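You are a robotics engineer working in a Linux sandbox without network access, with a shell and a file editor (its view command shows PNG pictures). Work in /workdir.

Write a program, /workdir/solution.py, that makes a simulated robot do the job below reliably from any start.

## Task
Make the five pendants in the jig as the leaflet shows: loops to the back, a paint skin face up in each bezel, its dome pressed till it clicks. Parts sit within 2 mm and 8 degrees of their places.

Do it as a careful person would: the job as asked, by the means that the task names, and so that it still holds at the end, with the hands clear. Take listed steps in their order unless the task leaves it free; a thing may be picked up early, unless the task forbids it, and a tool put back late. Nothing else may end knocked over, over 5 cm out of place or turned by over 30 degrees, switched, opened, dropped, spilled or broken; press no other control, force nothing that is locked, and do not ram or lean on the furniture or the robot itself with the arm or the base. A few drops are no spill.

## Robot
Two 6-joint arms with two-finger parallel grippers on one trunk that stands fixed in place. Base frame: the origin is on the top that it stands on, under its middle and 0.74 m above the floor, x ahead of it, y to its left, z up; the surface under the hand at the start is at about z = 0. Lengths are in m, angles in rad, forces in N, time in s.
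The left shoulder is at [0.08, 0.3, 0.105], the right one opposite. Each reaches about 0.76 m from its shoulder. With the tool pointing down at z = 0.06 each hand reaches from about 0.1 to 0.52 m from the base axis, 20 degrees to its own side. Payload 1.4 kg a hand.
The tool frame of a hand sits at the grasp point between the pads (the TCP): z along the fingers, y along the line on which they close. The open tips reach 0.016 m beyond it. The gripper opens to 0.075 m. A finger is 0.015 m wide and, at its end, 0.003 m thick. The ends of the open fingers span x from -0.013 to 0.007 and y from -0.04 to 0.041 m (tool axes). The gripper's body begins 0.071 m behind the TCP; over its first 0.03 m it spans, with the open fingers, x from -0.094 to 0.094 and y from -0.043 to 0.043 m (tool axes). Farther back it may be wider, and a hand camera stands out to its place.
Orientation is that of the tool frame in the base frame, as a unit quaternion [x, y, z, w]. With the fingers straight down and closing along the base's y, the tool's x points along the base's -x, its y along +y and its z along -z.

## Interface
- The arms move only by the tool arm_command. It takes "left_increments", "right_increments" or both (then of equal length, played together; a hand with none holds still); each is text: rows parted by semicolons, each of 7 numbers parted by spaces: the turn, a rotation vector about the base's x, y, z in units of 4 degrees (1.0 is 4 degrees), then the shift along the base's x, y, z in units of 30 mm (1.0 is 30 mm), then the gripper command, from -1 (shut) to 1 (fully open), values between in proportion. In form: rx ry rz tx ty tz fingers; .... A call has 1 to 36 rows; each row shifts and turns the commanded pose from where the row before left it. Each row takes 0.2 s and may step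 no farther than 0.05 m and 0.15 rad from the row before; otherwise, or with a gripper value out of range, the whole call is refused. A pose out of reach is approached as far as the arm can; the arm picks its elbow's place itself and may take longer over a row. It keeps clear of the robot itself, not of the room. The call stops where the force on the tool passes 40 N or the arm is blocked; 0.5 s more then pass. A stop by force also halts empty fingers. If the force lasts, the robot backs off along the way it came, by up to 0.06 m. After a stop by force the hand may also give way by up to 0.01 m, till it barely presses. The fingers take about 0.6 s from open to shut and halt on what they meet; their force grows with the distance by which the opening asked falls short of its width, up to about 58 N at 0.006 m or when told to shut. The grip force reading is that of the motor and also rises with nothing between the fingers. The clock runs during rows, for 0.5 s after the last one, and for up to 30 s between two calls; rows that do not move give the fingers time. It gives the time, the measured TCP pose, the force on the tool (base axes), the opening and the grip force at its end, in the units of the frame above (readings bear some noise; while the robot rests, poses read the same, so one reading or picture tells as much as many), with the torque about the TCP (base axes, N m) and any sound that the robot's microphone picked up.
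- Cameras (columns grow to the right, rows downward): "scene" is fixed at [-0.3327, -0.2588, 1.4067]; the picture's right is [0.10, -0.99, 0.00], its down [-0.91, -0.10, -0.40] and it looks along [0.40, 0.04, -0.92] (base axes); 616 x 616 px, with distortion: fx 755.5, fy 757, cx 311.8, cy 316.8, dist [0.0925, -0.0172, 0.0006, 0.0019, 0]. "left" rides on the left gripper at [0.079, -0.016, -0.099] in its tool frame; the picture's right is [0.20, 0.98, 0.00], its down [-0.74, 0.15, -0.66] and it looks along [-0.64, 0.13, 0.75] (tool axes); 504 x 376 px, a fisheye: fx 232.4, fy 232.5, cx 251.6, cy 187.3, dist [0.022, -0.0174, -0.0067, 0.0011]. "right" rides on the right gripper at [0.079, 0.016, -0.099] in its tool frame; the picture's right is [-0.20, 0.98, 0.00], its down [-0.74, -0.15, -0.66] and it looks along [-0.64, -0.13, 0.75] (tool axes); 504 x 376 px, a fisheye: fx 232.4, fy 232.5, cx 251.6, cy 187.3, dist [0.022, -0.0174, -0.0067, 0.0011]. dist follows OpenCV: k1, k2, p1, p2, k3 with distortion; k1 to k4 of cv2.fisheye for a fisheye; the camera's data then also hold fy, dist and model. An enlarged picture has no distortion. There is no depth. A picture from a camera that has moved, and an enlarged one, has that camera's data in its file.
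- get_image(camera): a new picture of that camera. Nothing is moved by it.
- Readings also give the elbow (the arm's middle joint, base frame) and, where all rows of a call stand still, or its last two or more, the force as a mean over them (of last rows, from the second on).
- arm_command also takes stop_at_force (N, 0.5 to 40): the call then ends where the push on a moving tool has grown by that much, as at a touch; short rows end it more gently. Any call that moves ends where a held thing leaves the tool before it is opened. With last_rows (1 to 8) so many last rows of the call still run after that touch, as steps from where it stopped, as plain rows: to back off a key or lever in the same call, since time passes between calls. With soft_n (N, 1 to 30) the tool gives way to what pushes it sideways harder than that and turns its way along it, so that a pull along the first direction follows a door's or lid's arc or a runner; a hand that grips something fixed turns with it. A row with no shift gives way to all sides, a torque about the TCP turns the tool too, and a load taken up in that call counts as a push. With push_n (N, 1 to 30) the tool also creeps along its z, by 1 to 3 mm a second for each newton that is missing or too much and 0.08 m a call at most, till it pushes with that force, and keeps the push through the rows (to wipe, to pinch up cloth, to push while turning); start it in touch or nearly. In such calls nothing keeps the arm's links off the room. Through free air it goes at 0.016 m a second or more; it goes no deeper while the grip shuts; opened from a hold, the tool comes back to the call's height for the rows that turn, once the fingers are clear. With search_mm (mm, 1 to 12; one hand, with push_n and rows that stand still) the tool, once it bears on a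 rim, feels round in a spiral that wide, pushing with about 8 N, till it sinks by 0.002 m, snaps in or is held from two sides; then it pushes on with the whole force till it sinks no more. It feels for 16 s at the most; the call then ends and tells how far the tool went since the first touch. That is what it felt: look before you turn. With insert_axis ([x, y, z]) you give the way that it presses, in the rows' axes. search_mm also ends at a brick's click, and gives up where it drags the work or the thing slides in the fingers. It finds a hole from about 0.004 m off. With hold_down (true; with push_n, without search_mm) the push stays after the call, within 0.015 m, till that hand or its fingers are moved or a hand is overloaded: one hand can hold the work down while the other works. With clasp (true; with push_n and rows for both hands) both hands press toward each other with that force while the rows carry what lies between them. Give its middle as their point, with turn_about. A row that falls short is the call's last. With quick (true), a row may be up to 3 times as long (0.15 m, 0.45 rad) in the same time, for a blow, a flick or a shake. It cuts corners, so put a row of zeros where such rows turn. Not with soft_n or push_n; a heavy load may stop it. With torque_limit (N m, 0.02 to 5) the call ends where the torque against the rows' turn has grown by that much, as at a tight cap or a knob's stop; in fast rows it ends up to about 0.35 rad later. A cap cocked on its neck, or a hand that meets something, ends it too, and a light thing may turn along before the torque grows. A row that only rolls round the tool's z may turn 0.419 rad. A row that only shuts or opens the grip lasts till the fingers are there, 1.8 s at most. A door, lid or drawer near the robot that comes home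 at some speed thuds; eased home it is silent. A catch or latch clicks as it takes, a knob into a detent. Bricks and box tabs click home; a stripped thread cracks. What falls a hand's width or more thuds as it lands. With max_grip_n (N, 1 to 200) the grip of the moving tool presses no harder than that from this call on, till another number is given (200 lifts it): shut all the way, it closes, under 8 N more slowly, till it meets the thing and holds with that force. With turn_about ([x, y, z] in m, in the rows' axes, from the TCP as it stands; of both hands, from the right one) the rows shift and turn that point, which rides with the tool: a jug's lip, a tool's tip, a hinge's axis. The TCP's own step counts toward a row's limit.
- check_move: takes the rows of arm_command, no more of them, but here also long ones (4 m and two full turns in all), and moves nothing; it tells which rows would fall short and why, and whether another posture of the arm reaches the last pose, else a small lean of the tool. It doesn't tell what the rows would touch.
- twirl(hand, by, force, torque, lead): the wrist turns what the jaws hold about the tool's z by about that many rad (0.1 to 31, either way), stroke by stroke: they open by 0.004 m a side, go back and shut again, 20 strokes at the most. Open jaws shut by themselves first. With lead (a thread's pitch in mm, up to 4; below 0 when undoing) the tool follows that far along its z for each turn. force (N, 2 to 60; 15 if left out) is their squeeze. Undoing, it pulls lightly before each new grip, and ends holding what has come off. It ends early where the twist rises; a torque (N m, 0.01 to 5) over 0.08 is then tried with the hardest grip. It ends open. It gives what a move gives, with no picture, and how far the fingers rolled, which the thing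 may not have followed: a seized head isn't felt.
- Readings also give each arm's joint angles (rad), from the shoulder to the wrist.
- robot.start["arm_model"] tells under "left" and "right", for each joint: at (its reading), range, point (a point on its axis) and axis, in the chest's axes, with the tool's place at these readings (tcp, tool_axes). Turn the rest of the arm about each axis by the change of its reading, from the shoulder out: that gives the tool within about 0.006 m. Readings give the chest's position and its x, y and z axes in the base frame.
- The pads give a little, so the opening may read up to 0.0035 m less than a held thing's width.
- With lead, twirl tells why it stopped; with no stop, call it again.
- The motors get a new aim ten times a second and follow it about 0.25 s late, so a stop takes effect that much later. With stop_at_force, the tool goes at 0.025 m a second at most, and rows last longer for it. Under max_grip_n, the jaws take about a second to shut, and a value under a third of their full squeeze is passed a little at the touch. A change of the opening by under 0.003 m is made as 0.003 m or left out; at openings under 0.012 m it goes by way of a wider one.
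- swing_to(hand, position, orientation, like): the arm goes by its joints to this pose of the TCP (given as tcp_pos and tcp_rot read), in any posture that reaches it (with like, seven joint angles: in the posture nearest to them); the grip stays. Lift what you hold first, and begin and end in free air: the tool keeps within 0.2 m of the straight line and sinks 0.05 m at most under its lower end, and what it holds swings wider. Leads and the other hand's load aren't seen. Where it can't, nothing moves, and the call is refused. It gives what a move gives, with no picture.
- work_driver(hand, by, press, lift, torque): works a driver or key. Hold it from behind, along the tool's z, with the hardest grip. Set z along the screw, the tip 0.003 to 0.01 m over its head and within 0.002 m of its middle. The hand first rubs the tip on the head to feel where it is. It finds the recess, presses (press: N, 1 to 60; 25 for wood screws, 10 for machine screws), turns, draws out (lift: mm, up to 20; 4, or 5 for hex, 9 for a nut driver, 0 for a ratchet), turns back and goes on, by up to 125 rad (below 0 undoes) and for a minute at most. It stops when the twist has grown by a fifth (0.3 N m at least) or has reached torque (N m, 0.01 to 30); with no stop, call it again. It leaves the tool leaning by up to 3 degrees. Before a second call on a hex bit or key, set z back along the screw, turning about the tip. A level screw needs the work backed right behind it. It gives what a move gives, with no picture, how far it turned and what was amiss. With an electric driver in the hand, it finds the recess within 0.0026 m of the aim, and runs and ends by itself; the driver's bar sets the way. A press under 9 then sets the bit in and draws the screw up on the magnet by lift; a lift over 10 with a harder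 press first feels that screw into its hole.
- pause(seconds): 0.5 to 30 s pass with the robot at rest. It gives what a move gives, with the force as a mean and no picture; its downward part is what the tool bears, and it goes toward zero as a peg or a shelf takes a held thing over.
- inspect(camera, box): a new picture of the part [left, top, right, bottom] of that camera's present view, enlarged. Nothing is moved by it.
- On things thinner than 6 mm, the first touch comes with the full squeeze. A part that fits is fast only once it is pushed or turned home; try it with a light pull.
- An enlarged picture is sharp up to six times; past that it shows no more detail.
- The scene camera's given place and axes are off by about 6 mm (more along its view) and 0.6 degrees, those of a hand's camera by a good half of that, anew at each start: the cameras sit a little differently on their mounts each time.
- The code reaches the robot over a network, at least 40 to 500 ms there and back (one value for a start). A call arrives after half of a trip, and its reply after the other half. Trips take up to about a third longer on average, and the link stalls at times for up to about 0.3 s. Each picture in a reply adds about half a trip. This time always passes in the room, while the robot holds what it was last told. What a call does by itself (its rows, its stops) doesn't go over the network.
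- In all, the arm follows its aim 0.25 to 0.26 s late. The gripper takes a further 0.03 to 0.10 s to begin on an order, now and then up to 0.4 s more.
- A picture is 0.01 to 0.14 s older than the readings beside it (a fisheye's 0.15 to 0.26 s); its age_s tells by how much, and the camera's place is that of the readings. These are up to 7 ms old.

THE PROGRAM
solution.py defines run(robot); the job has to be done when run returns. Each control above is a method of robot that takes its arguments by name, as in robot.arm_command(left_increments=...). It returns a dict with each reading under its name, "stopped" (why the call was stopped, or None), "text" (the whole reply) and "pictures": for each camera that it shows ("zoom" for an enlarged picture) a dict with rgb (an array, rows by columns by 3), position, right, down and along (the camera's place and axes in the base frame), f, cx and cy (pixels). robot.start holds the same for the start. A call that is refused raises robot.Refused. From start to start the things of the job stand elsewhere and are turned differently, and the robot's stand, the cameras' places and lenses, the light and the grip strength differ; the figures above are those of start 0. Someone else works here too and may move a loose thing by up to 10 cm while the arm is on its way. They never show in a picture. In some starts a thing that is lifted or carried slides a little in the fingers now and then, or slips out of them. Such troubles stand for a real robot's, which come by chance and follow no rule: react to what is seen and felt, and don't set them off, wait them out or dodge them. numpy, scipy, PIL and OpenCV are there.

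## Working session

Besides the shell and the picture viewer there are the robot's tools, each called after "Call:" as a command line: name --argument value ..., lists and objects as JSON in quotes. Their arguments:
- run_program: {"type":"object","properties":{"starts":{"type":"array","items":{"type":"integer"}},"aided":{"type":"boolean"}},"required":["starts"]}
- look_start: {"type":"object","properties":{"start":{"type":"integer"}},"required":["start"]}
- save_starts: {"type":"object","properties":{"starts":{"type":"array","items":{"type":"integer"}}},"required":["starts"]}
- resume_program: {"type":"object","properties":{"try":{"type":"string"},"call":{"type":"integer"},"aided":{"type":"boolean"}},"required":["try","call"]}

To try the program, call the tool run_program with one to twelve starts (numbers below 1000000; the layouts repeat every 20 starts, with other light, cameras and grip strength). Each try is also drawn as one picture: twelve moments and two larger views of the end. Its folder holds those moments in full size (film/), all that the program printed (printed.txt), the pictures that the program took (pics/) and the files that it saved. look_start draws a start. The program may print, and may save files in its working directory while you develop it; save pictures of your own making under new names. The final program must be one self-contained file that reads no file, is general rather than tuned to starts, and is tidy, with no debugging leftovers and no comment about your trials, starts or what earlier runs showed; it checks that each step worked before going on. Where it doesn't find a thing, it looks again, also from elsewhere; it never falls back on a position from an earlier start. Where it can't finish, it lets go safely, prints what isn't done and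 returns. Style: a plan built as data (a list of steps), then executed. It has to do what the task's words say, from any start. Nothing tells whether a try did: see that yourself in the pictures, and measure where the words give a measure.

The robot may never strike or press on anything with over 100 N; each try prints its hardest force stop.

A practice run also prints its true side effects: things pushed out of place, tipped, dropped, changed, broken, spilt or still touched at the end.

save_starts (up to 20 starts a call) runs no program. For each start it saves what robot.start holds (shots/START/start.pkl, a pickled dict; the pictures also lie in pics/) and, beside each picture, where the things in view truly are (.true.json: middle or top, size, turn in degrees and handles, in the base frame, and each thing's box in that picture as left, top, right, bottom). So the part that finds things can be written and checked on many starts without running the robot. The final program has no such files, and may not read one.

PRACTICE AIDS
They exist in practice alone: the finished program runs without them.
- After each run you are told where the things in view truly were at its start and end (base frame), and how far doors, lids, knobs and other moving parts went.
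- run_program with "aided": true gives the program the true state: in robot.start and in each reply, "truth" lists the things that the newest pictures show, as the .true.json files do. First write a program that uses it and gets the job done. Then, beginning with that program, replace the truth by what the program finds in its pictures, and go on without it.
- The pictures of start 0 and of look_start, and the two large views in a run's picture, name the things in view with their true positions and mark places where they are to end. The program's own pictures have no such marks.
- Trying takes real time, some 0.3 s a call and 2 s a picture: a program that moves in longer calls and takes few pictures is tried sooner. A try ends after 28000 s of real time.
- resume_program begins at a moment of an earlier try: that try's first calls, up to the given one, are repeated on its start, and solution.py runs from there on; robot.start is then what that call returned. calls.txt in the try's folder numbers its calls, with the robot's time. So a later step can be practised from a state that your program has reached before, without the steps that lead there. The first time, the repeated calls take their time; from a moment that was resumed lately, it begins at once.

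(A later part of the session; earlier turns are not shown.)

```bash
cd /workdir && ls && wc -l src/*.py && diff -r keep/042 src | head -150
```

```text
dev
keep
pics
runs
shots
solution.py
src
start0
   92 src/a_head.py
  242 src/b_kit.py
  173 src/c_vision.py
  292 src/d_arm.py
  490 src/e_bench.py
  647 src/f_work.py
   64 src/g_plan.py
 2000 total
diff -r keep/042/d_arm.py src/d_arm.py
41a42
>     MOST_SLANT = 10 * DEG       # that the readings may have
55,57c56,57
<         self.lag, self.strokes = np.zeros(6), 0
<         self.slant, self.lift = np.zeros(3), 0.0
<         self.fingers, self.halted = 1.0, None
---
>         self.lag, self.slant, self.lift = np.zeros(6), np.zeros(3), 0.0
>         self.fingers, self.halted, self.strokes = 1.0, None, 0
132a133,135
> 
>     def unlearn(self):
>         self.lag, self.slant, self.lift = np.zeros(6), np.zeros(3), 0.0
diff -r keep/042/e_bench.py src/e_bench.py
69c69,70
<     sure: float         # a fit with this much support needs no second thought
---
>     fair: float         # a fit with this much support will do
>     sure: float         # one with this much needs no second thought
166,167c167,168
<         self.jig = Fixture("jig", JIG_AND_PLATE, JIG_PLATE, JIG_TOP, JIG_TOP, 1.5 * MM, 0.78)
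<         self.boards = [Fixture("board", BOARD, BOARD_PLATE, 0.0, BOARD_TOP, 3 * MM, 0.97) for _ in range(2)]
---
>         self.jig = Fixture("jig", JIG_AND_PLATE, JIG_PLATE, JIG_TOP, JIG_TOP, 1.5 * MM, 0.6, 0.78)
>         self.boards = [Fixture("board", BOARD, BOARD_PLATE, 0.0, BOARD_TOP, 3 * MM, 0.84, 0.97) for _ in range(2)]
386,388c387,392
<         if found.support > 0.6:
<             self.settle_on(arm, fixture, picture, found)
<         return found.support > 0.6
---
>         if found.support < fixture.fair:
>             return False
>         if abs(arm.slant[2] - yaw_of(inv(fixture.place) @ found.pose)) > arm.MOST_SLANT:     # it has been turned
>             fixture.place = levelled(found.pose, fixture.z)
>         self.settle_on(arm, fixture, picture, found)
>         return True
diff -r keep/042/f_work.py src/f_work.py
85a86
>         """Measures the hand against a fixture; if it is not to be seen, both are reckoned afresh for the next try."""
86a88,89
>             arm.unlearn()
>             self.find_again(fixture)
88a92,97
>     def find_again(self, fixture):
>         """Looks with the scene camera for a fixture that may have been moved."""
>         if not self.held():
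>             self.make_room(None)
>         self.notice_fixture(self.scene_view(fixture.place, 0.28), fixture, fixture.place, 0.12)
> 
187,189c196
<         self.make_room(None)
<         fixture = self.nearest_fixture(spot)
<         self.notice_fixture(self.scene_view(fixture.place, 0.28), fixture, fixture.place, 0.12)
---
>         self.find_again(self.nearest_fixture(spot))
343c350
<     def approach(self, part):
---
>     def approach(self, part, attempt):
351c358,360
<         if fixture.distance(part.place) < NEAR:
---
>         if fixture.distance(part.place) == 0 and attempt % 2 == 0:
>             self.get_bearings(arm, fixture)
>         elif fixture.distance(part.place) < NEAR:
402c411
<             elif self.approach(part) and self.suits(part, costs.pop(0)) and part.flipped == flipped:
---
>             elif self.approach(part, attempt) and self.suits(part, costs.pop(0)) and part.flipped == flipped:
```

```bash
cd /workdir && cat src/a_head.py src/b_kit.py src/c_vision.py
```

```text
"""Makes five paint skin pendants in the jig: bezels first, then skins, then domes.

The scene camera finds the jig, the boards and the parts.  Everything finer is
measured by fitting the kit's outlines to enlarged pictures of the hand's camera.
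Lengths are in metres and angles in radians; poses are 4 x 4 matrices.
"""
import re
from collections import Counter, deque, namedtuple
from dataclasses import dataclass, field, replace
from functools import cache, partial
from itertools import product

import cv2
import numpy as np
from scipy.ndimage import gaussian_filter1d
from scipy.spatial.transform import Rotation

MM = 0.001
DEG = np.pi / 180
inv = np.linalg.inv


# ------------------------------------------------------------------ poses

def pose(x=0.0, y=0.0, z=0.0, yaw=0.0):
    """A level pose."""
    return twist([0, 0, yaw, x, y, z])


def twist(six):
    """The pose given by a rotation vector and a shift."""
    result = np.eye(4)
    result[:3, :3] = cv2.Rodrigues(np.array(six[:3], float))[0]
    result[:3, 3] = six[3:]
    return result


def untwist(matrix):
    return np.r_[Rotation.from_matrix(matrix[:3, :3]).as_rotvec(), matrix[:3, 3]]


def frame(axes, origin):
    """The pose with these (nearly square) x, y and z axes."""
    result = np.eye(4)
    left, _, right = np.linalg.svd(np.array(axes, float).T)
    result[:3, :3] = left @ right
    result[:3, 3] = origin
    return result


def apply(matrix, points):
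    return np.asarray(points, float) @ matrix[:3, :3].T + matrix[:3, 3]


def yaw_of(matrix):
    return np.arctan2(matrix[1, 0] - matrix[0, 1], matrix[0, 0] + matrix[1, 1])


def tilt_of(matrix):
    return np.arccos(np.clip(matrix[2, 2], -1, 1))


def levelled(matrix, z=None):
    return pose(*matrix[:2, 3], matrix[2, 3] if z is None else z, yaw_of(matrix))


def raised(matrix, height):
    return pose(z=height) @ matrix


def apart(one, other):
    """The level distance between two poses."""
    return np.linalg.norm(one[:2, 3] - other[:2, 3])


def turn_between(one, other):
    return np.linalg.norm(untwist(inv(one) @ other)[:3])


def wrap(angle, period=2 * np.pi):
    return (angle + period / 2) % period - period / 2


def unit(vectors):
    return vectors / (np.linalg.norm(vectors, axis=-1, keepdims=True) + 1e-12)


def spread(tilt=0.0, yaw=0.0, xy=0.0, z=0.0):
    """How far a pose may be off, in its own axes (degrees and millimetres)."""
    return np.array([tilt * DEG, tilt * DEG, yaw * DEG, xy * MM, xy * MM, z * MM]) + 1e-6



# ------------------------------------------------------------------ the kit

@dataclass(frozen=True)
class Shape:
    """A rounded rectangle: half the sides of its core and the radius round that, in mm."""
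    name: str
    core: tuple
    radius: float
    period: float       # the least turn after which it looks the same, 0 for any

    def outline(self, step=1.2):
        """Points of the core's edge, and the way outward from each."""
        points, normals = [], []
        count = max(4, int(np.pi / 2 * self.radius / step))
        for quarter, corner in enumerate(((1, 1), (-1, 1), (-1, -1), (1, -1))):
            corner = np.multiply(corner, self.core)
            angles = (quarter + (np.arange(count) + 0.5) / count) * np.pi / 2
            points += [corner] * count
            normals += list(np.c_[np.cos(angles), np.sin(angles)])
            outward = np.array([np.cos((quarter + 1) * np.pi / 2), np.sin((quarter + 1) * np.pi / 2)])
            length = 2 * self.core[quarter % 2]
            pieces = int(length / step)
            for piece in range(pieces):
                points.append(corner + np.array([-outward[1], outward[0]]) * length * (piece + 0.5) / pieces)
                normals.append(outward)
        return np.array(points, float), np.array(normals)

    def width(self, turn=0.0):
        """The width between fingers that are turned so far against it, in metres."""
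        return 2 * MM * (self.radius + np.abs([np.cos(turn), np.sin(turn)]) @ self.core)


ROUND = Shape("round", (0, 0), 18.0, 0.0)
OVAL = Shape("oval", (0, 6), 15.0, np.pi)
SQUARE = Shape("square", (12, 12), 4.5, np.pi / 2)


class Contour:
    """The silhouette of level rings round a shape, each given as (growth, height) in mm.

    sign is 1 where it is brighter outside, -1 where darker and 0 where that varies;
    facing is 1 for only the stretch toward the eye.  With toward, only the stretch is
    kept that faces that way by more than the cosine cone.
    """

    def __init__(self, shape, rings, sign=0, facing=0, at=(0, 0), step=1.2, toward=None, cone=-0.5):
        core, normals = shape.outline(step)
        if toward is not None:
            kept = normals @ unit(np.array(toward, float)) > cone
            core, normals = core[kept], normals[kept]
        self.outward = np.c_[normals, np.zeros(len(core))]
        self.rings = MM * np.array([np.c_[at + core + (shape.radius + growth) * normals,
                                          np.full(len(core), height)] for growth, height in rings])
        self.sign, self.facing = sign, facing

    def edges(self, eye):
        rays = self.rings - eye
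        slopes = (rays * self.outward).sum(2) / np.maximum(-rays[..., 2], 1e-3)
        kept = np.flatnonzero(self.facing * (slopes[0] + 0.15) <= 0)
        outward = self.outward[kept]
        return (self.rings[slopes.argmax(0)[kept], kept], outward[:, [1, 0, 2]] * [-1, 1, 0],
                outward, np.full(len(kept), self.sign))


class Silhouette:
    """The outline of the convex solid with these corners."""

    def __init__(self, corners):
        self.corners = corners

    def edges(self, eye):
        rays = self.corners - eye
        ends = self.corners[cv2.convexHull(np.float32(rays[:, :2] / rays[:, 2:]), returnPoints=False)[:, 0]]
        sides = np.roll(ends, -1, axis=0) - ends
        lengths = np.cumsum(np.linalg.norm(sides, axis=1))
        marks = np.arange(0, lengths[-1], 1.2 * MM)
        side = np.searchsorted(lengths, marks, side="right")
        along = unit(sides[side])
        points = ends[side] + sides[side] - along * (lengths[side] - marks)[:, None]
        return points, along, points - self.corners.mean(0), np.zeros(len(points))


class Strokes:
    """Straight edges, each given as (start, end, outward, sign, number of points) in mm."""

    def __init__(self, strokes):
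        rows = [(MM * (np.add(start, np.subtract(end, start) * share)), unit(np.subtract(end, start)),
                 outward, sign)
                for start, end, outward, sign, count in strokes
                for share in np.arange(1, count + 1) / (count + 1)]
        self.columns = tuple(np.array(column, float) for column in zip(*rows))

    def edges(self, eye):
        return self.columns


class Model:
    """The edges that a thing shows, the level at which most of them lie, and their extent."""

    def __init__(self, level, radius, *lines):
        self.level, self.radius, self.lines = level * MM, radius * MM, lines

    def edges(self, eye):
        return tuple(np.concatenate(column) for column in zip(*(line.edges(eye) for line in self.lines)))


WALL = 2.45             # mm that a bezel reaches beyond its skin and dome
FLOOR = 2.0 * MM        # a bezel's floor
HEIGHTS = {"bezel": 9 * MM, "skin": 3 * MM, "dome": 12 * MM}
RIM = HEIGHTS["bezel"]
LOOP = Shape("loop", (0, 0), 4.7, 0.0)
POST = Shape("post", (0, 0), 10.0, 0.0)


@cache
def loop_model(shape, flipped):
    at, z = (0, shape.core[1] + shape.radius + WALL + 3.3), 1.3 if flipped else 7.8
    return Model(z, at[1] + LOOP.radius, Contour(LOOP, [(0.1, z)], at=at, step=0.6, toward=(0, 1)),
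                 Contour(LOOP, [(-2.47, z - 0.1)], at=at, step=0.9))


@cache
def hollow_model(shape):
    """The inner edges of a bezel's wall: at its top, and at its foot on the far side."""
    return Model(8, 25, Contour(shape, [(0.6, 8.1)], step=2.4), Contour(shape, [(0.3, 2)], facing=-1, step=2.4))


@cache
def part_model(kind, shape, flipped):
    """The edges of a part that lies right side up or upside down; either way its origin is at the bottom."""
    radius = np.hypot(*shape.core) + shape.radius
    if kind == "bezel" and flipped:
        return Model(8, radius + WALL, Contour(shape, [(WALL, 8.3), (WALL - 0.7, 9)]),
                     Contour(shape, [(WALL - 0.7, 9)], step=2.4), Contour(shape, [(WALL, 0)], facing=1))
    if kind == "bezel":
        return Model(8, radius + 11, Contour(shape, [(WALL, 9)]), Contour(shape, [(WALL, 0.7)], facing=1),
                     hollow_model(shape).lines[0], *loop_model(shape, flipped).lines)
    if kind == "skin":
        return Model(3, radius, Contour(shape, [(0, 3)]), Contour(shape, [(0, 0.4)], facing=1, step=2.4))
    cap = [(shape.radius * (np.cos(angle) - 1), 7.2 + 4.8 * np.sin(angle)) for angle in np.linspace(0.1, 1.0, 10)]
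    rings = [(0, 0), (0, 7.2)] + ([(-3.5, 12)] if shape is SQUARE else cap)
    if flipped:
        return Model(8, radius, Contour(shape, [(growth, 12 - height) for growth, height in rings]))
    return Model(4, radius, Contour(shape, rings))


@cache
def standing_model(kind, shape):
    """The outline of a part that stands on its edge and faces along x."""
    x, y, z = np.vstack([ring for line in part_model(kind, shape, False).lines[:2] for ring in line.rings]).T
    return Model(x.max() / MM, 36, Silhouette(np.c_[z - z.max() / 2, y, x + x.max()]))


def hull(shape, growth, low, high):
    """The corners of an upright solid round a shape; growth in mm, low and high in metres."""
    rings = [(growth, low / MM), (growth, high / MM)]
    return Contour(shape, rings, step=4).rings.reshape(-1, 3)


@dataclass(frozen=True)
class Pendant:
    """One pendant of the leaflet, and its nest on the jig (mm to the right and to the back)."""
    nest: tuple
    shape: Shape
    metal: str
    paint: str


LEAFLET = (
    Pendant((-34, 28), SQUARE, "silver", "orange"),
    Pendant((34, 28), SQUARE, "gold", "purple"),
    Pendant((-64, -33.9), ROUND, "gold", "pink"),
    Pendant((0, -33.9), OVAL, "copper", "green"),
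    Pendant((64, -33.9), ROUND, "silver", "blue"),
)

# The four fences of a nest: core and radius of their outer edge, its span in degrees,
# and how far behind the nest's middle the mark for the loop lies.
FENCES = {SQUARE: ((11.93, 11.93), 11.8, (0, 90), 22.95),
          ROUND: ((0, 0), 25.15, (23.85, 66.15), 24.37),
          OVAL: ((0.48, 6.44), 21.5, (23.2, 66.9), 27.37)}
FENCE_HEIGHT, FENCE_WIDTH = 4.8 * MM, 2.72 * MM
JIG_TOP, BOARD_TOP, POST_TOP = 16 * MM, 6 * MM, 15 * MM
JIG_PLATE = Shape("jig", (94, 66), 1.0, np.pi)
BOARD_PLATE = Shape("board", (134, 69), 1.0, np.pi)
POSTS = [(x * MM, y * MM) for x in (-105, -35, 35, 105) for y in (-37, 37)]


def jig_model():
    strokes, marks = [], []
    for pendant in LEAFLET:
        core, radius, span, mark = FENCES[pendant.shape]
        angles = np.linspace(*span, 4) * DEG
        for mirror in ((1, 1, 1), (1, -1, 1), (-1, 1, 1), (-1, -1, 1)):
            middle = np.r_[pendant.nest + np.multiply(core, mirror[:2]), FENCE_HEIGHT / MM]
            rays = np.c_[np.cos(angles), np.sin(angles), 0 * angles] * mirror
            outer, inner = middle + radius * rays, middle + (radius - FENCE_WIDTH / MM) * rays
            strokes += [(outer[k], outer[k + 1], rays[k] + rays[k + 1], -1, 3) for k in range(3)]
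            strokes += [(inner[k], inner[k + 1], -rays[k] - rays[k + 1], -1, 2) for k in range(3)]
            strokes += [(outer[end], inner[end], rays[end] - rays[beside], -1, 2)
                        for end, beside in ((0, 1), (3, 2))]
        at = np.add(pendant.nest, (0, mark))
        marks += [Contour(Shape("mark", (0, 0), size, 0.0), [(0, 0)], sign, at=at, step=2)
                  for size, sign in ((5.03, 1), (4.05, -1))]
    return Model(4, 105, Strokes(strokes), *marks)


JIG = jig_model()
FENCE_POINTS = JIG.lines[0].columns[0]
JIG_AND_PLATE = Model(3, 122, *JIG.lines,
                      Contour(JIG_PLATE, [(0, -JIG_TOP / MM), (0, 0)], step=3))
BOARD = Model(4, 155, Contour(BOARD_PLATE, [(0, 0), (0, BOARD_TOP / MM)], sign=1, step=4))

# The hand's frame has its origin midway between the pads' tips, x along the line on which
# they close, y away from the camera and z up the fingers.  HAND is its pose in the tool's.
HAND = frame([[0, -1, 0], [-1, 0, 0], [0, 0, -1]], [0.0015, 0, 0.0152])
FULL_OPENING = 75 * MM
TIP_HALF_WIDTH = 5.5 * MM


def finger_model(opening):
    strokes = []
    for side in (1, -1):
        def at(x, y, z):
            return side * (x + opening / 2 / MM), y, z
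        strokes += [(at(0, -5.35, 0), at(0, 5.48, 0.04), (-side, 0, 0), 1, 8),
                    (at(0, 5.48, 0.04), at(0, 22.7, 20), (-side, 0, 0), 1, 8),
                    (at(2.85, -5.81, 0.3), at(4.96, -5.69, 12), (side, 0, 0), 1, 12),
                    (at(-0.2, -5.35, 0), at(1.1, -5.35, 0), (0, -1, -1), 1, 2),
                    (at(1.2, -5.67, -0.3), at(2.4, -5.67, -0.3), (0, -1, -1), 1, 3)]
    return Model(0, 45, Strokes(strokes))


def hand_solids(opening):
    """Convex solids that together cover what the camera sees of the fingers and the gripper's body."""
    sections = [(-0.4, 3, -6, 5.5), (14, 5.5, -6, 17.6), (30, 12, -7, 27), (80, 30, -12, 30)]
    fingers = [[(side * (opening / 2 / MM + x), y, z)
                for z, thick, near, far in sections[k:k + 2] for x in (0, thick) for y in (near, far)]
               for side in (1, -1) for k in range(len(sections) - 1)]
    return MM * np.array(fingers + [list(product((-45, 45), (-25, 30), (86, 112)))])

# ------------------------------------------------------------------ vision

Fit = namedtuple("Fit", "pose support count")


class Picture:
    """An enlarged (distortion-free) picture, and the camera's pose when it was taken."""

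    def __init__(self, data):
        self.rgb = np.ascontiguousarray(data["rgb"], np.float32)
        self.tone = 16 * np.sqrt(self.rgb)
        self.f = float(data["f"])
        self.centre = np.array([data["cx"], data["cy"]], float)
        self.camera = frame([data["right"], data["down"], data["along"]], data["position"])
        self.hidden = np.zeros(self.rgb.shape[:2], np.uint8)
        grain = gaussian_filter1d(cv2.blur(self.tone, (1, 5)), 0.7, axis=1, order=1)
        self.faint = max(1.0, 3 * np.median(np.sqrt((grain ** 2).mean(2))))     # the least edge that counts

    def project(self, points):
        seen = apply(inv(self.camera), points)
        return self.f * seen[..., :2] / np.maximum(seen[..., 2:], 0.01) + self.centre

    def onto_level(self, pixels, z):
        """Where the rays through these pixels meet the level z."""
        rays = np.c_[(pixels - self.centre) / self.f, np.ones(len(pixels))] @ self.camera[:3, :3].T
        eye = self.camera[:3, 3]
        return eye + rays * ((z - eye[2]) / np.minimum(rays[:, 2:], -0.05))

    def pixel_size(self, point):
        return max(apply(inv(self.camera), point)[2], 0.02) / self.f

    def hide(self, points, margin=3):
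        """Leaves what lies behind this convex solid out of later fits."""
        pixels = np.clip(self.project(points), -4000, 4000)
        hull = cv2.convexHull(pixels.round().astype(np.int32))
        cv2.fillConvexPoly(self.hidden, hull, 1)
        cv2.polylines(self.hidden, [hull], True, 1, 2 * margin)

    def shows(self, pixels, border=4):
        height, width = self.hidden.shape
        inside = ((pixels >= border) & (pixels < [width - border, height - border])).all(-1)
        at = np.where(inside[..., None], pixels, 0).astype(int)
        return inside & (self.hidden[at[..., 1], at[..., 0]] == 0)

    def sample(self, image, pixels):
        pixels = pixels.astype(np.float32)
        return cv2.remap(image, pixels[..., 0], pixels[..., 1], cv2.INTER_LINEAR,
                         borderMode=cv2.BORDER_REPLICATE)

    def colours(self, points):
        """The colours at those of these points that show, relative to the light neutral tones."""
        pixels = self.project(points)
        pixels = pixels[self.shows(pixels)]
        if len(pixels) < 5:
            return None
        flat = self.rgb[::4, ::4].reshape(-1, 3)
        neutral = flat[np.ptp(flat, axis=1) < 0.3 * flat.max(1) + 2]
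        grey = neutral.mean(1)
        white = np.median(neutral[grey >= np.percentile(grey, 80)], axis=0)
        return (self.sample(cv2.blur(self.rgb, (3, 3)), pixels[None])[0] + 1) / (white + 1)


def edge_steps(picture, pixels, normals, signs, reach, keep=4):
    """The strongest steps of colour across each expected edge: their offsets and strengths."""
    offsets = np.arange(-np.ceil(reach) - 3, np.ceil(reach) + 3.01, 0.5)
    along = np.c_[-normals[:, 1], normals[:, 0]]
    line = pixels[:, None] + offsets[None, :, None] * normals[:, None]
    profile = np.mean([picture.sample(picture.tone, line + k * along[:, None])
                       for k in (-2, -1, 0, 1, 2)], axis=0)
    slope = 2 * gaussian_filter1d(profile, 1.4, axis=1, order=1)
    strength = np.where(signs[:, None] == 0, np.sqrt((slope ** 2).mean(2)),
                        signs[:, None] * slope.mean(2))
    before, middle, after = strength[:, 4:-6], strength[:, 5:-5], strength[:, 6:-4]
    peaks = np.where((middle >= before) & (middle > after) & (middle > 0), middle, 0)
    shift = 0.25 * (before - after) / np.minimum(before - 2 * middle + after, -1e-6)
    best = np.argsort(-peaks, axis=1)[:, :keep]
    places = offsets[5:-5] + np.clip(shift, -0.25, 0.25)
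    return np.take_along_axis(places, best, 1), np.take_along_axis(peaks, best, 1)


def seen_edges(picture, model, place):
    """The model's edge points that the picture can show: points, pixels, normals and signs."""
    points, along, outward, signs = model.edges(apply(inv(place), picture.camera[:3, 3]))
    pixels = picture.project(apply(place, points))
    tangents = unit(picture.project(apply(place, points + 1e-4 * along)) - pixels)
    normals = np.c_[-tangents[:, 1], tangents[:, 0]]
    outside = picture.project(apply(place, points + 1e-4 * outward)) - pixels
    normals *= np.where((outside * normals).sum(1) < 0, -1, 1)[:, None]
    shown = picture.shows(pixels)
    return points[shown], pixels[shown], normals[shown], signs[shown]


def fit(picture, model, guess, sigma, reach, start=None):
    """Moves a model from its guessed pose till its edges lie on those of the picture.

    sigma holds the pose near the guess, and reach bounds the search across an edge.
    """
    place = guess if start is None else start
    size = picture.pixel_size(place[:3, 3])
    finest = max(0.5, 0.08 * MM / size)
    width = max(reach / size / 2, finest)
    widths = list(np.geomspace(width, finest, 2 + int(2 * np.log(width / finest)))) + [finest]
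    for width in widths:
        points, pixels, normals, signs = seen_edges(picture, model, place)
        if len(points) < 8:
            return Fit(place, 0.0, 0)
        offsets, strengths = edge_steps(picture, pixels, normals, signs, 2.5 * width + 2)
        merit = strengths ** 2 / (strengths ** 2 + picture.faint ** 2)
        merit *= strengths / (strengths[:, :1] + 1e-6)
        noise = width * np.sqrt(max(len(points), 30) / 30)
        for _ in range(4):
            to_camera = inv(picture.camera) @ place
            seen = apply(to_camera, points)
            now = picture.f * seen[:, :2] / seen[:, 2:] + picture.centre
            misses = offsets + ((pixels - now) * normals).sum(1)[:, None]
            weights = merit * np.exp(-0.5 * (misses / width) ** 2)
            weights /= weights.sum(1, keepdims=True) + 0.15
            pull = np.c_[normals, -(normals * seen[:, :2]).sum(1) / seen[:, 2]]
            pull = (picture.f * pull / seen[:, 2:]) @ to_camera[:3, :3]
            slopes = np.c_[np.cross(points, pull), pull] / noise
            normal = slopes.T @ (slopes * weights.sum(1)[:, None]) + np.diag(sigma ** -2)
            wanted = slopes.T @ (weights * misses).sum(1) / noise
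            wanted -= untwist(inv(guess) @ place) / sigma ** 2
            place = place @ twist(np.linalg.solve(normal, wanted))
    agree = (np.abs(misses) < 2.5 * finest) & (strengths > np.maximum(0.4 * strengths[:, :1], picture.faint))
    return Fit(place, float(agree.any(1).mean()), len(points))


def match(picture, model, guess, radius, turns, cell, count=1):
    """The level poses near a guess at which the model's edges agree best with the picture's.

    The picture is flattened onto the model's level, and the directions of its edges
    are correlated with the model's.  Gives (score, pose) pairs, the best first.
    """
    z = guess[2, 3] + model.level
    half = int(np.ceil((model.radius + 0.012) / cell))
    span = half + int(np.ceil(radius / cell))
    fine = int(np.clip(round(cell / picture.pixel_size(guess[:3, 3])), 1, 3))
    steps = (np.arange((2 * span + 1) * fine) - (fine - 1) / 2) / fine - span
    xs, ys = np.meshgrid(guess[0, 3] + cell * steps, guess[1, 3] + cell * steps)
    pixels = picture.project(np.dstack([xs, ys, np.full_like(xs, z)]))
    size = (2 * span + 1,) * 2
    flat = cv2.resize(picture.sample(picture.tone, pixels), size, interpolation=cv2.INTER_AREA)
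    shown = cv2.resize(picture.shows(pixels).astype(np.float32), size, interpolation=cv2.INTER_AREA)
    dx, dy = (cv2.Sobel(flat, cv2.CV_32F, *order, scale=1 / 8) for order in ((1, 0), (0, 1)))
    xx, yy, xy = (dx * dx).mean(2), (dy * dy).mean(2), (dx * dy).mean(2)
    gain = shown / (xx + yy + picture.faint ** 2)
    fields = [cv2.GaussianBlur(part * gain, (0, 0), 0.8) for part in (xx - yy, 2 * xy)]
    best = np.full((2 * (span - half) + 1,) * 2, -1.0, np.float32)
    best_turn = np.zeros_like(best)
    for turn in turns:
        place = guess @ pose(yaw=turn)
        points, along = model.edges(apply(inv(place), picture.camera[:3, 3]))[:2]
        first, second = (picture.onto_level(picture.project(apply(place, p)), z)[:, :2]
                         for p in (points, points + 1e-4 * along))
        angles = 2 * np.arctan2(*(second - first).T[::-1]) + np.pi
        at = np.clip(((first - guess[:2, 3]) / cell).round().astype(int) + half, 0, 2 * half)
        score = 0
        for field, values in zip(fields, (np.cos(angles), np.sin(angles))):
            kernel = np.zeros((2 * half + 1,) * 2, np.float32)
            np.add.at(kernel, (at[:, 1], at[:, 0]), values / len(values))
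            score = score + cv2.matchTemplate(field, kernel, cv2.TM_CCORR)
        best_turn[score > best] = turn
        best = np.maximum(best, score)
    found = []
    for _ in range(count):
        _, score, _, (column, row) = cv2.minMaxLoc(best)
        shift = cell * (np.array([column, row]) - (span - half))
        found.append((score, pose(*shift) @ guess @ pose(yaw=best_turn[row, column])))
        cv2.circle(best, (column, row), int(0.008 / cell) + 1, -1.0, -1)
    return found
```

```bash
cd /workdir && cat src/d_arm.py
```

```text
# ------------------------------------------------------------------ cameras and arms

class Trouble(Exception):
    """A step cannot go on as it was planned."""


def enlarge(robot, camera, place, points):
    """An enlarged picture that just holds these points, by a camera that has this pose."""
    lens = robot.start["pictures"][camera]
    size = np.array(lens["rgb"].shape[1::-1])
    seen = apply(inv(place), points)
    angles = np.arctan2(np.linalg.norm(seen[:, :2], axis=1), seen[:, 2])
    radii = np.tan(np.minimum(angles, 1.2)) if camera == "scene" else angles
    pixels = [lens["cx"], lens["cy"]] + lens["f"] * radii[:, None] * unit(seen[:, :2])
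    if camera != "scene":
        pixels = np.clip(pixels, [lens["cx"] - 165, 0], [lens["cx"] + 165, 290])
    side = int(np.clip(np.ptp(pixels, axis=0).max(), 84, size.min()))
    corner = np.clip((pixels.min(0) + pixels.max(0) - side) / 2, 0, size - side).astype(int)
    reply = robot.inspect(camera=camera, box=[*corner.tolist(), *(corner + side).tolist()])
    return Picture(reply["pictures"]["zoom"])


class Arm:
    """One arm, with what has been learnt of how it differs from its readings.

    The joints stick, so a pose is reached well only by a move that ends with every joint
    running the same way as the last time.  lower() makes such a move and keeps the lag.
    """

    JOINTS = [0, 1, 3, 4, 5, 6]
    RUN_UP = np.array([0.03, -0.025, -0.02, 0, -0.03, 0.035])   # of the joints that a descent may leave still
    RISE = 24 * MM
    SAFE_HEIGHT = 46 * MM       # of the fingertips: above the parts, wherever they lie
    CARRY_HEIGHT = 62 * MM
    INNER_RADIUS = 0.185        # nearer to its foot, the hand may not turn freely
    WRIST = 0.2                 # behind the fingertips
    HINGE = 0.28                # the slant of the readings turns the hand about a point so far behind them
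    EASY_REACH = 0.39           # of the wrist
    LONGEST = 0.55              # no pose farther from its foot is worth trying
    SHOULDER = 80 * MM          # nearer to its foot, the shoulder is in the camera's way
    MOST_SLANT = 10 * DEG       # that the readings may have
    GRIP_FORCE = 15

    def __init__(self, robot, side):
        self.robot, self.side = robot, side
        model = robot.start["arm_model"][side]
        chest = frame(robot.start["chest axes"], robot.start["chest position"])
        self.rest = np.array(model["at"])[self.JOINTS]
        self.limits = np.array(model["range"])[self.JOINTS]
        self.pivots = apply(chest, np.array(model["point"])[self.JOINTS])
        self.axes = unit(np.array(model["axis"])[self.JOINTS] @ chest[:3, :3].T)
        self.rest_pose = chest @ frame(model["tool_axes"], model["tcp"]) @ HAND
        self.foot = self.pivots[0, :2]
        self.inward = -np.sign(self.foot[1])        # the sense of a bearing toward the other arm
        self.lag, self.slant, self.lift = np.zeros(6), np.zeros(3), 0.0
        self.fingers, self.halted, self.strokes = 1.0, None, 0
        self.failed = deque(maxlen=6)       # poses that it fell short of, or from which it saw nothing
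        self.note(robot.start)
        self.aim = self.read
        self.mount = inv(self.read) @ Picture(robot.start["pictures"][side]).camera
        self.knows_tips = False

    def note(self, reply):
        tool = np.eye(4)
        tool[:3, :3] = Rotation.from_quat(reply[f"{self.side}_tcp_rot"]).as_matrix()
        tool[:3, 3] = reply[f"{self.side}_tcp_pos"]
        self.read = tool @ HAND
        self.opening = reply[f"{self.side}_width"]

    # Geometry

    def forward(self, joints):
        """The hand's pose at these joint angles, and how it moves with each of them."""
        chain, axes, pivots = np.eye(4), [], []
        for axis, pivot, turn in zip(self.axes, self.pivots, joints - self.rest):
            axes.append(chain[:3, :3] @ axis)
            pivots.append(apply(chain, pivot))
            link = twist([*(axis * turn), 0, 0, 0])
            link[:3, 3] = pivot - link[:3, :3] @ pivot
            chain = chain @ link
        hand = chain @ self.rest_pose
        return hand, np.c_[axes, np.cross(axes, hand[:3, 3] - pivots)].T

    def solve(self, hand):
        """The joint angles for a pose of the hand."""
        bearing = self.bearing(hand)
        joints = np.array([bearing, 0.2, 1.8, 1.15, 1.57, wrap(bearing - yaw_of(hand) - np.pi / 2)])
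        for _ in range(20):
            now, slopes = self.forward(joints)
            miss = np.r_[untwist(hand @ inv(now))[:3], (hand - now)[:3, 3]]
            step = np.linalg.solve(slopes.T @ slopes + 1e-7 * np.eye(6), slopes.T @ miss)
            joints += step / max(1, np.abs(step).max() / 0.5)
            if np.abs(step).max() < 1e-4:
                break
        return joints

    def bearing(self, place):
        return np.arctan2(*(place[:2, 3] - self.foot)[::-1])

    def radius(self, place):
        return np.linalg.norm(place[:2, 3] - self.foot)

    def strain(self, hand):
        """How uneasy a pose is: turned far, or at so long a reach that its height is poorly kept."""
        stretch = np.linalg.norm(hand[:2, 3] + self.WRIST * hand[:2, 2] - self.foot) - self.EASY_REACH
        return abs(wrap(yaw_of(hand) + np.pi / 2)) / np.pi + 60 * max(stretch, 0)

    def station(self, bearing, radius, z):
        """The pose of a hand that points straight away from the arm's foot."""
        return pose(*(self.foot + radius * np.array([np.cos(bearing), np.sin(bearing)])), z, bearing - np.pi / 2)

    def corrected(self, place, way=1):
        """The true pose for a pose that is read or, with way -1, the other way round."""
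        result = raised(place, way * self.lift)
        slant = apply(pose(yaw=self.bearing(place)), way * self.slant)
        result[:3, :3] = twist([*slant, 0, 0, 0])[:3, :3] @ place[:3, :3]
        return raised(result, self.HINGE * (place[2, 2] - result[2, 2]))

    @property
    def hand(self):
        return self.corrected(self.read)

    place = hand

    def learn(self, seen, known):
        """Corrects the readings by a thing whose turn and height are known; gives the correction."""
        before = self.hand
        truly = known @ inv(seen) @ before
        self.slant = apply(pose(yaw=-self.bearing(self.read)), untwist(truly @ inv(self.read))[:3])
        self.lift += truly[2, 3] - self.hand[2, 3]
        return self.hand @ inv(before)

    def unlearn(self):
        self.lag, self.slant, self.lift = np.zeros(6), np.zeros(3), 0.0

    def margin(self, goal):
        """How far the joints stay from their ends at this pose; below zero where it is out of reach."""
        goal = self.corrected(goal, -1)
        joints = self.solve(goal)
        if not np.allclose(self.forward(joints)[0], goal, atol=1e-3):
            return -1.0
        return np.minimum(joints - self.limits[:, 0], self.limits[:, 1] - joints).min()

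    def spans(self, goal):
        """Whether the hand can come down onto a pose with a free view, and has not failed there before."""
        return (self.radius(goal) < self.LONGEST and self.radius(goal @ self.mount) > self.SHOULDER
                and not any(apart(goal, other) < 20 * MM and turn_between(goal, other) < 5 * DEG
                            for other in self.failed)
                and all(self.margin(raised(goal, height * MM)) > least
                        for height, least in ((50, 0.0), (25, 0.05), (0, 0.09))))

    def clear(self, goals):
        """Whether the robot lets the hand go to the first of these poses and on through the rest."""
        goals = [self.corrected(goal, -1) for goal in goals]
        route = self.route(goals[0])
        route = route[::-(1 + len(route) // 20)][::-1]
        reply = self.robot.check_move(**self.rows([self.within_limits(place) for place in route + goals]))
        short = re.search(r"fall short: row ([\d, ]+)", reply["text"])
        return not short or max(map(int, re.findall(r"\d+", short[1]))) <= len(route)

    def route(self, end):
        """Poses that lead at carrying height to above this one, round the arm's own foot."""
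        def over(place, bearing=None, radius=None):
            bearing = self.bearing(place) if bearing is None else bearing
            radius = self.radius(place) if radius is None else radius
            result = pose(yaw=bearing - self.bearing(place)) @ place
            result[:2, 3] = self.foot + radius * np.array([np.cos(bearing), np.sin(bearing)])
            result[2, 3] = max(place[2, 3], self.CARRY_HEIGHT - self.lift)
            return result

        ends = [over(place, radius=max(self.radius(place), self.INNER_RADIUS)) for place in (self.aim, end)]
        turns = [untwist(pose(yaw=np.pi / 2 - self.bearing(place)) @ place)[:3] for place in ends]
        count = int(max(apart(*ends) / 0.03, np.linalg.norm(turns[1] - turns[0]) / 0.12)) + 2
        poses = [over(self.aim)]
        for share in np.linspace(0, 1, count):
            place = pose(*((1 - share) * ends[0] + share * ends[1])[:3, 3])
            turn = twist([*((1 - share) * turns[0] + share * turns[1]), 0, 0, 0])
            place = place @ pose(yaw=self.bearing(place) - np.pi / 2) @ turn
            poses.append(over(place, radius=max(self.radius(place), self.INNER_RADIUS)))
        return poses + [over(end)]

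    # Moves

    def rows(self, poses):
        tools = [place @ inv(HAND) for place in [self.aim, *poses]]
        rows = [[*untwist(after @ inv(before))[:3] / (4 * DEG), *(after - before)[:3, 3] / 0.03, self.fingers]
                for before, after in zip(tools, tools[1:])]
        return {f"{self.side}_increments": "; ".join(" ".join(f"{v:.5f}" for v in row) for row in rows)}

    def within_limits(self, place):
        """The pose, or the nearest one that leaves the wrist some room."""
        joints = self.solve(place)
        return self.forward(np.clip(joints, self.limits[:, 0] + 0.015, self.limits[:, 1] - 0.015))[0]

    def play(self, poses, **options):
        """Commands these poses, one row each unless they lie too far apart; gives the last reply."""
        steps = []
        poses = [self.within_limits(place) for place in poses]
        for before, after in zip([self.aim, *poses], poses):
            change = untwist(inv(before) @ after)
            count = int(max(np.linalg.norm(change[:3]) / 0.14, np.linalg.norm(change[3:]) / 0.04)) + 1
            steps += [before @ twist(change * (k + 1) / count) for k in range(count)]
        for first in range(0, len(steps), 36):
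            part = steps[first:first + 36]
            reply = self.robot.arm_command(**self.rows(part), **options)
            self.note(reply)
            self.halted = reply["stopped"] or ("out of reach" if "out of reach" in reply["text"] else None)
            self.aim = self.read if self.halted else part[-1]
            if self.halted:
                break
        return reply

    def move(self, poses):
        self.play(poses)
        if self.halted == "out of reach":
            self.failed.append(self.corrected(poses[-1]))
        if self.halted:
            raise Trouble(f"the {self.side} arm was halted: {self.halted}")

    def open_to(self, opening):
        """Sets the opening that the fingers take during the next move."""
        self.fingers = float(np.clip(2 * opening / FULL_OPENING - 1, -1, 1))

    def holds(self):
        """Whether a part keeps the shut fingers apart."""
        return self.opening > 24 * MM

    def grip(self, opening=0.0):
        """Opens or shuts the fingers where the hand stands."""
        self.open_to(opening)
        self.play([self.aim] * 2, max_grip_n=self.GRIP_FORCE)

    def rise(self, height):
        self.move([raised(self.aim, height / 2)] + [raised(self.aim, height)] * 3)

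    def glide(self, goal):
        """Shifts the hand slowly toward a pose, without turning it."""
        shift = (goal - self.hand)[:3, 3]
        self.move([pose(*shift * share) @ self.aim for share in (0.25, 0.5, 0.75, 1, 1)])

    def travel(self, goal):
        goal = self.corrected(goal, -1)
        self.move(self.route(goal) + [goal] * 2)
        self.strokes = 0

    def lower(self, goal):
        """Comes straight down onto a pose, after a run-up above it."""
        far = apart(self.hand, goal) > 25 * MM or abs(yaw_of(inv(self.hand) @ goal)) > 20 * DEG
        if far:
            self.lag = np.clip(self.lag, -0.015, 0.015)
        end = self.forward(self.solve(self.corrected(goal, -1)) + self.lag)[0]
        top = self.solve(raised(end, max(self.RISE, self.SAFE_HEIGHT - goal[2, 3])))
        top[3] = min(top[3], self.limits[3, 1] - 0.02)
        run_up = [self.forward(top + share * self.RUN_UP)[0] for share in (1, 1, 0.75, 0.5, 0.3, 0.15, 0)]
        top = run_up[-1]
        if far:
            self.move(self.route(top))
        lead = [raised(self.aim, max(top[2, 3] - self.aim[2, 3], 0))] * 2
        self.move(lead + run_up + [raised(end, height * MM) for height in (18, 12, 8, 5, 3, 1.5, 0, 0, 0)])
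        lag = np.clip(self.solve(self.aim) - self.solve(self.read), -0.04, 0.04)
        self.strokes = 1 if far else self.strokes + 1
        self.lag += (lag - self.lag) * max(1 / self.strokes, 0.5)

    def push_down(self, force):
        """Pushes straight down till the force has grown by this much; gives what was heard."""
        reply = self.play([raised(self.aim, -4 * MM * row) for row in range(1, 33)], stop_at_force=force)
        heard = re.search(r"heard: (.*)", reply["text"])
        return heard[1] if heard else ""

    # The hand's camera

    def view(self, points):
        """An enlarged picture of these points, with the hand marked as hiding what is behind."""
        picture = enlarge(self.robot, self.side, self.hand @ self.mount, points)
        picture.camera = self.hand @ self.mount
        for solid in hand_solids(self.opening):
            picture.hide(apply(self.hand, solid))
        return picture

    def find_tips(self):
        """Measures where the camera sits against the open fingers; it takes a light background."""
        picture = enlarge(self.robot, self.side, self.mount,
                          MM * np.array([(-48, -12, 0), (48, -12, 0), (-48, 25, 20), (48, 25, 20)]))
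        picture.camera = self.mount
        model = finger_model(FULL_OPENING)
        best = max((fit(picture, model, np.eye(4), spread(0.2, 0.2, 4, 4), 4 * MM, pose(x * MM, y * MM))
                    for x in (-4, 0, 4) for y in (-5, 0, 5)), key=lambda found: found.support)
        if best.support > 0.9:
            self.mount = inv(best.pose) @ self.mount
            self.knows_tips = True
```

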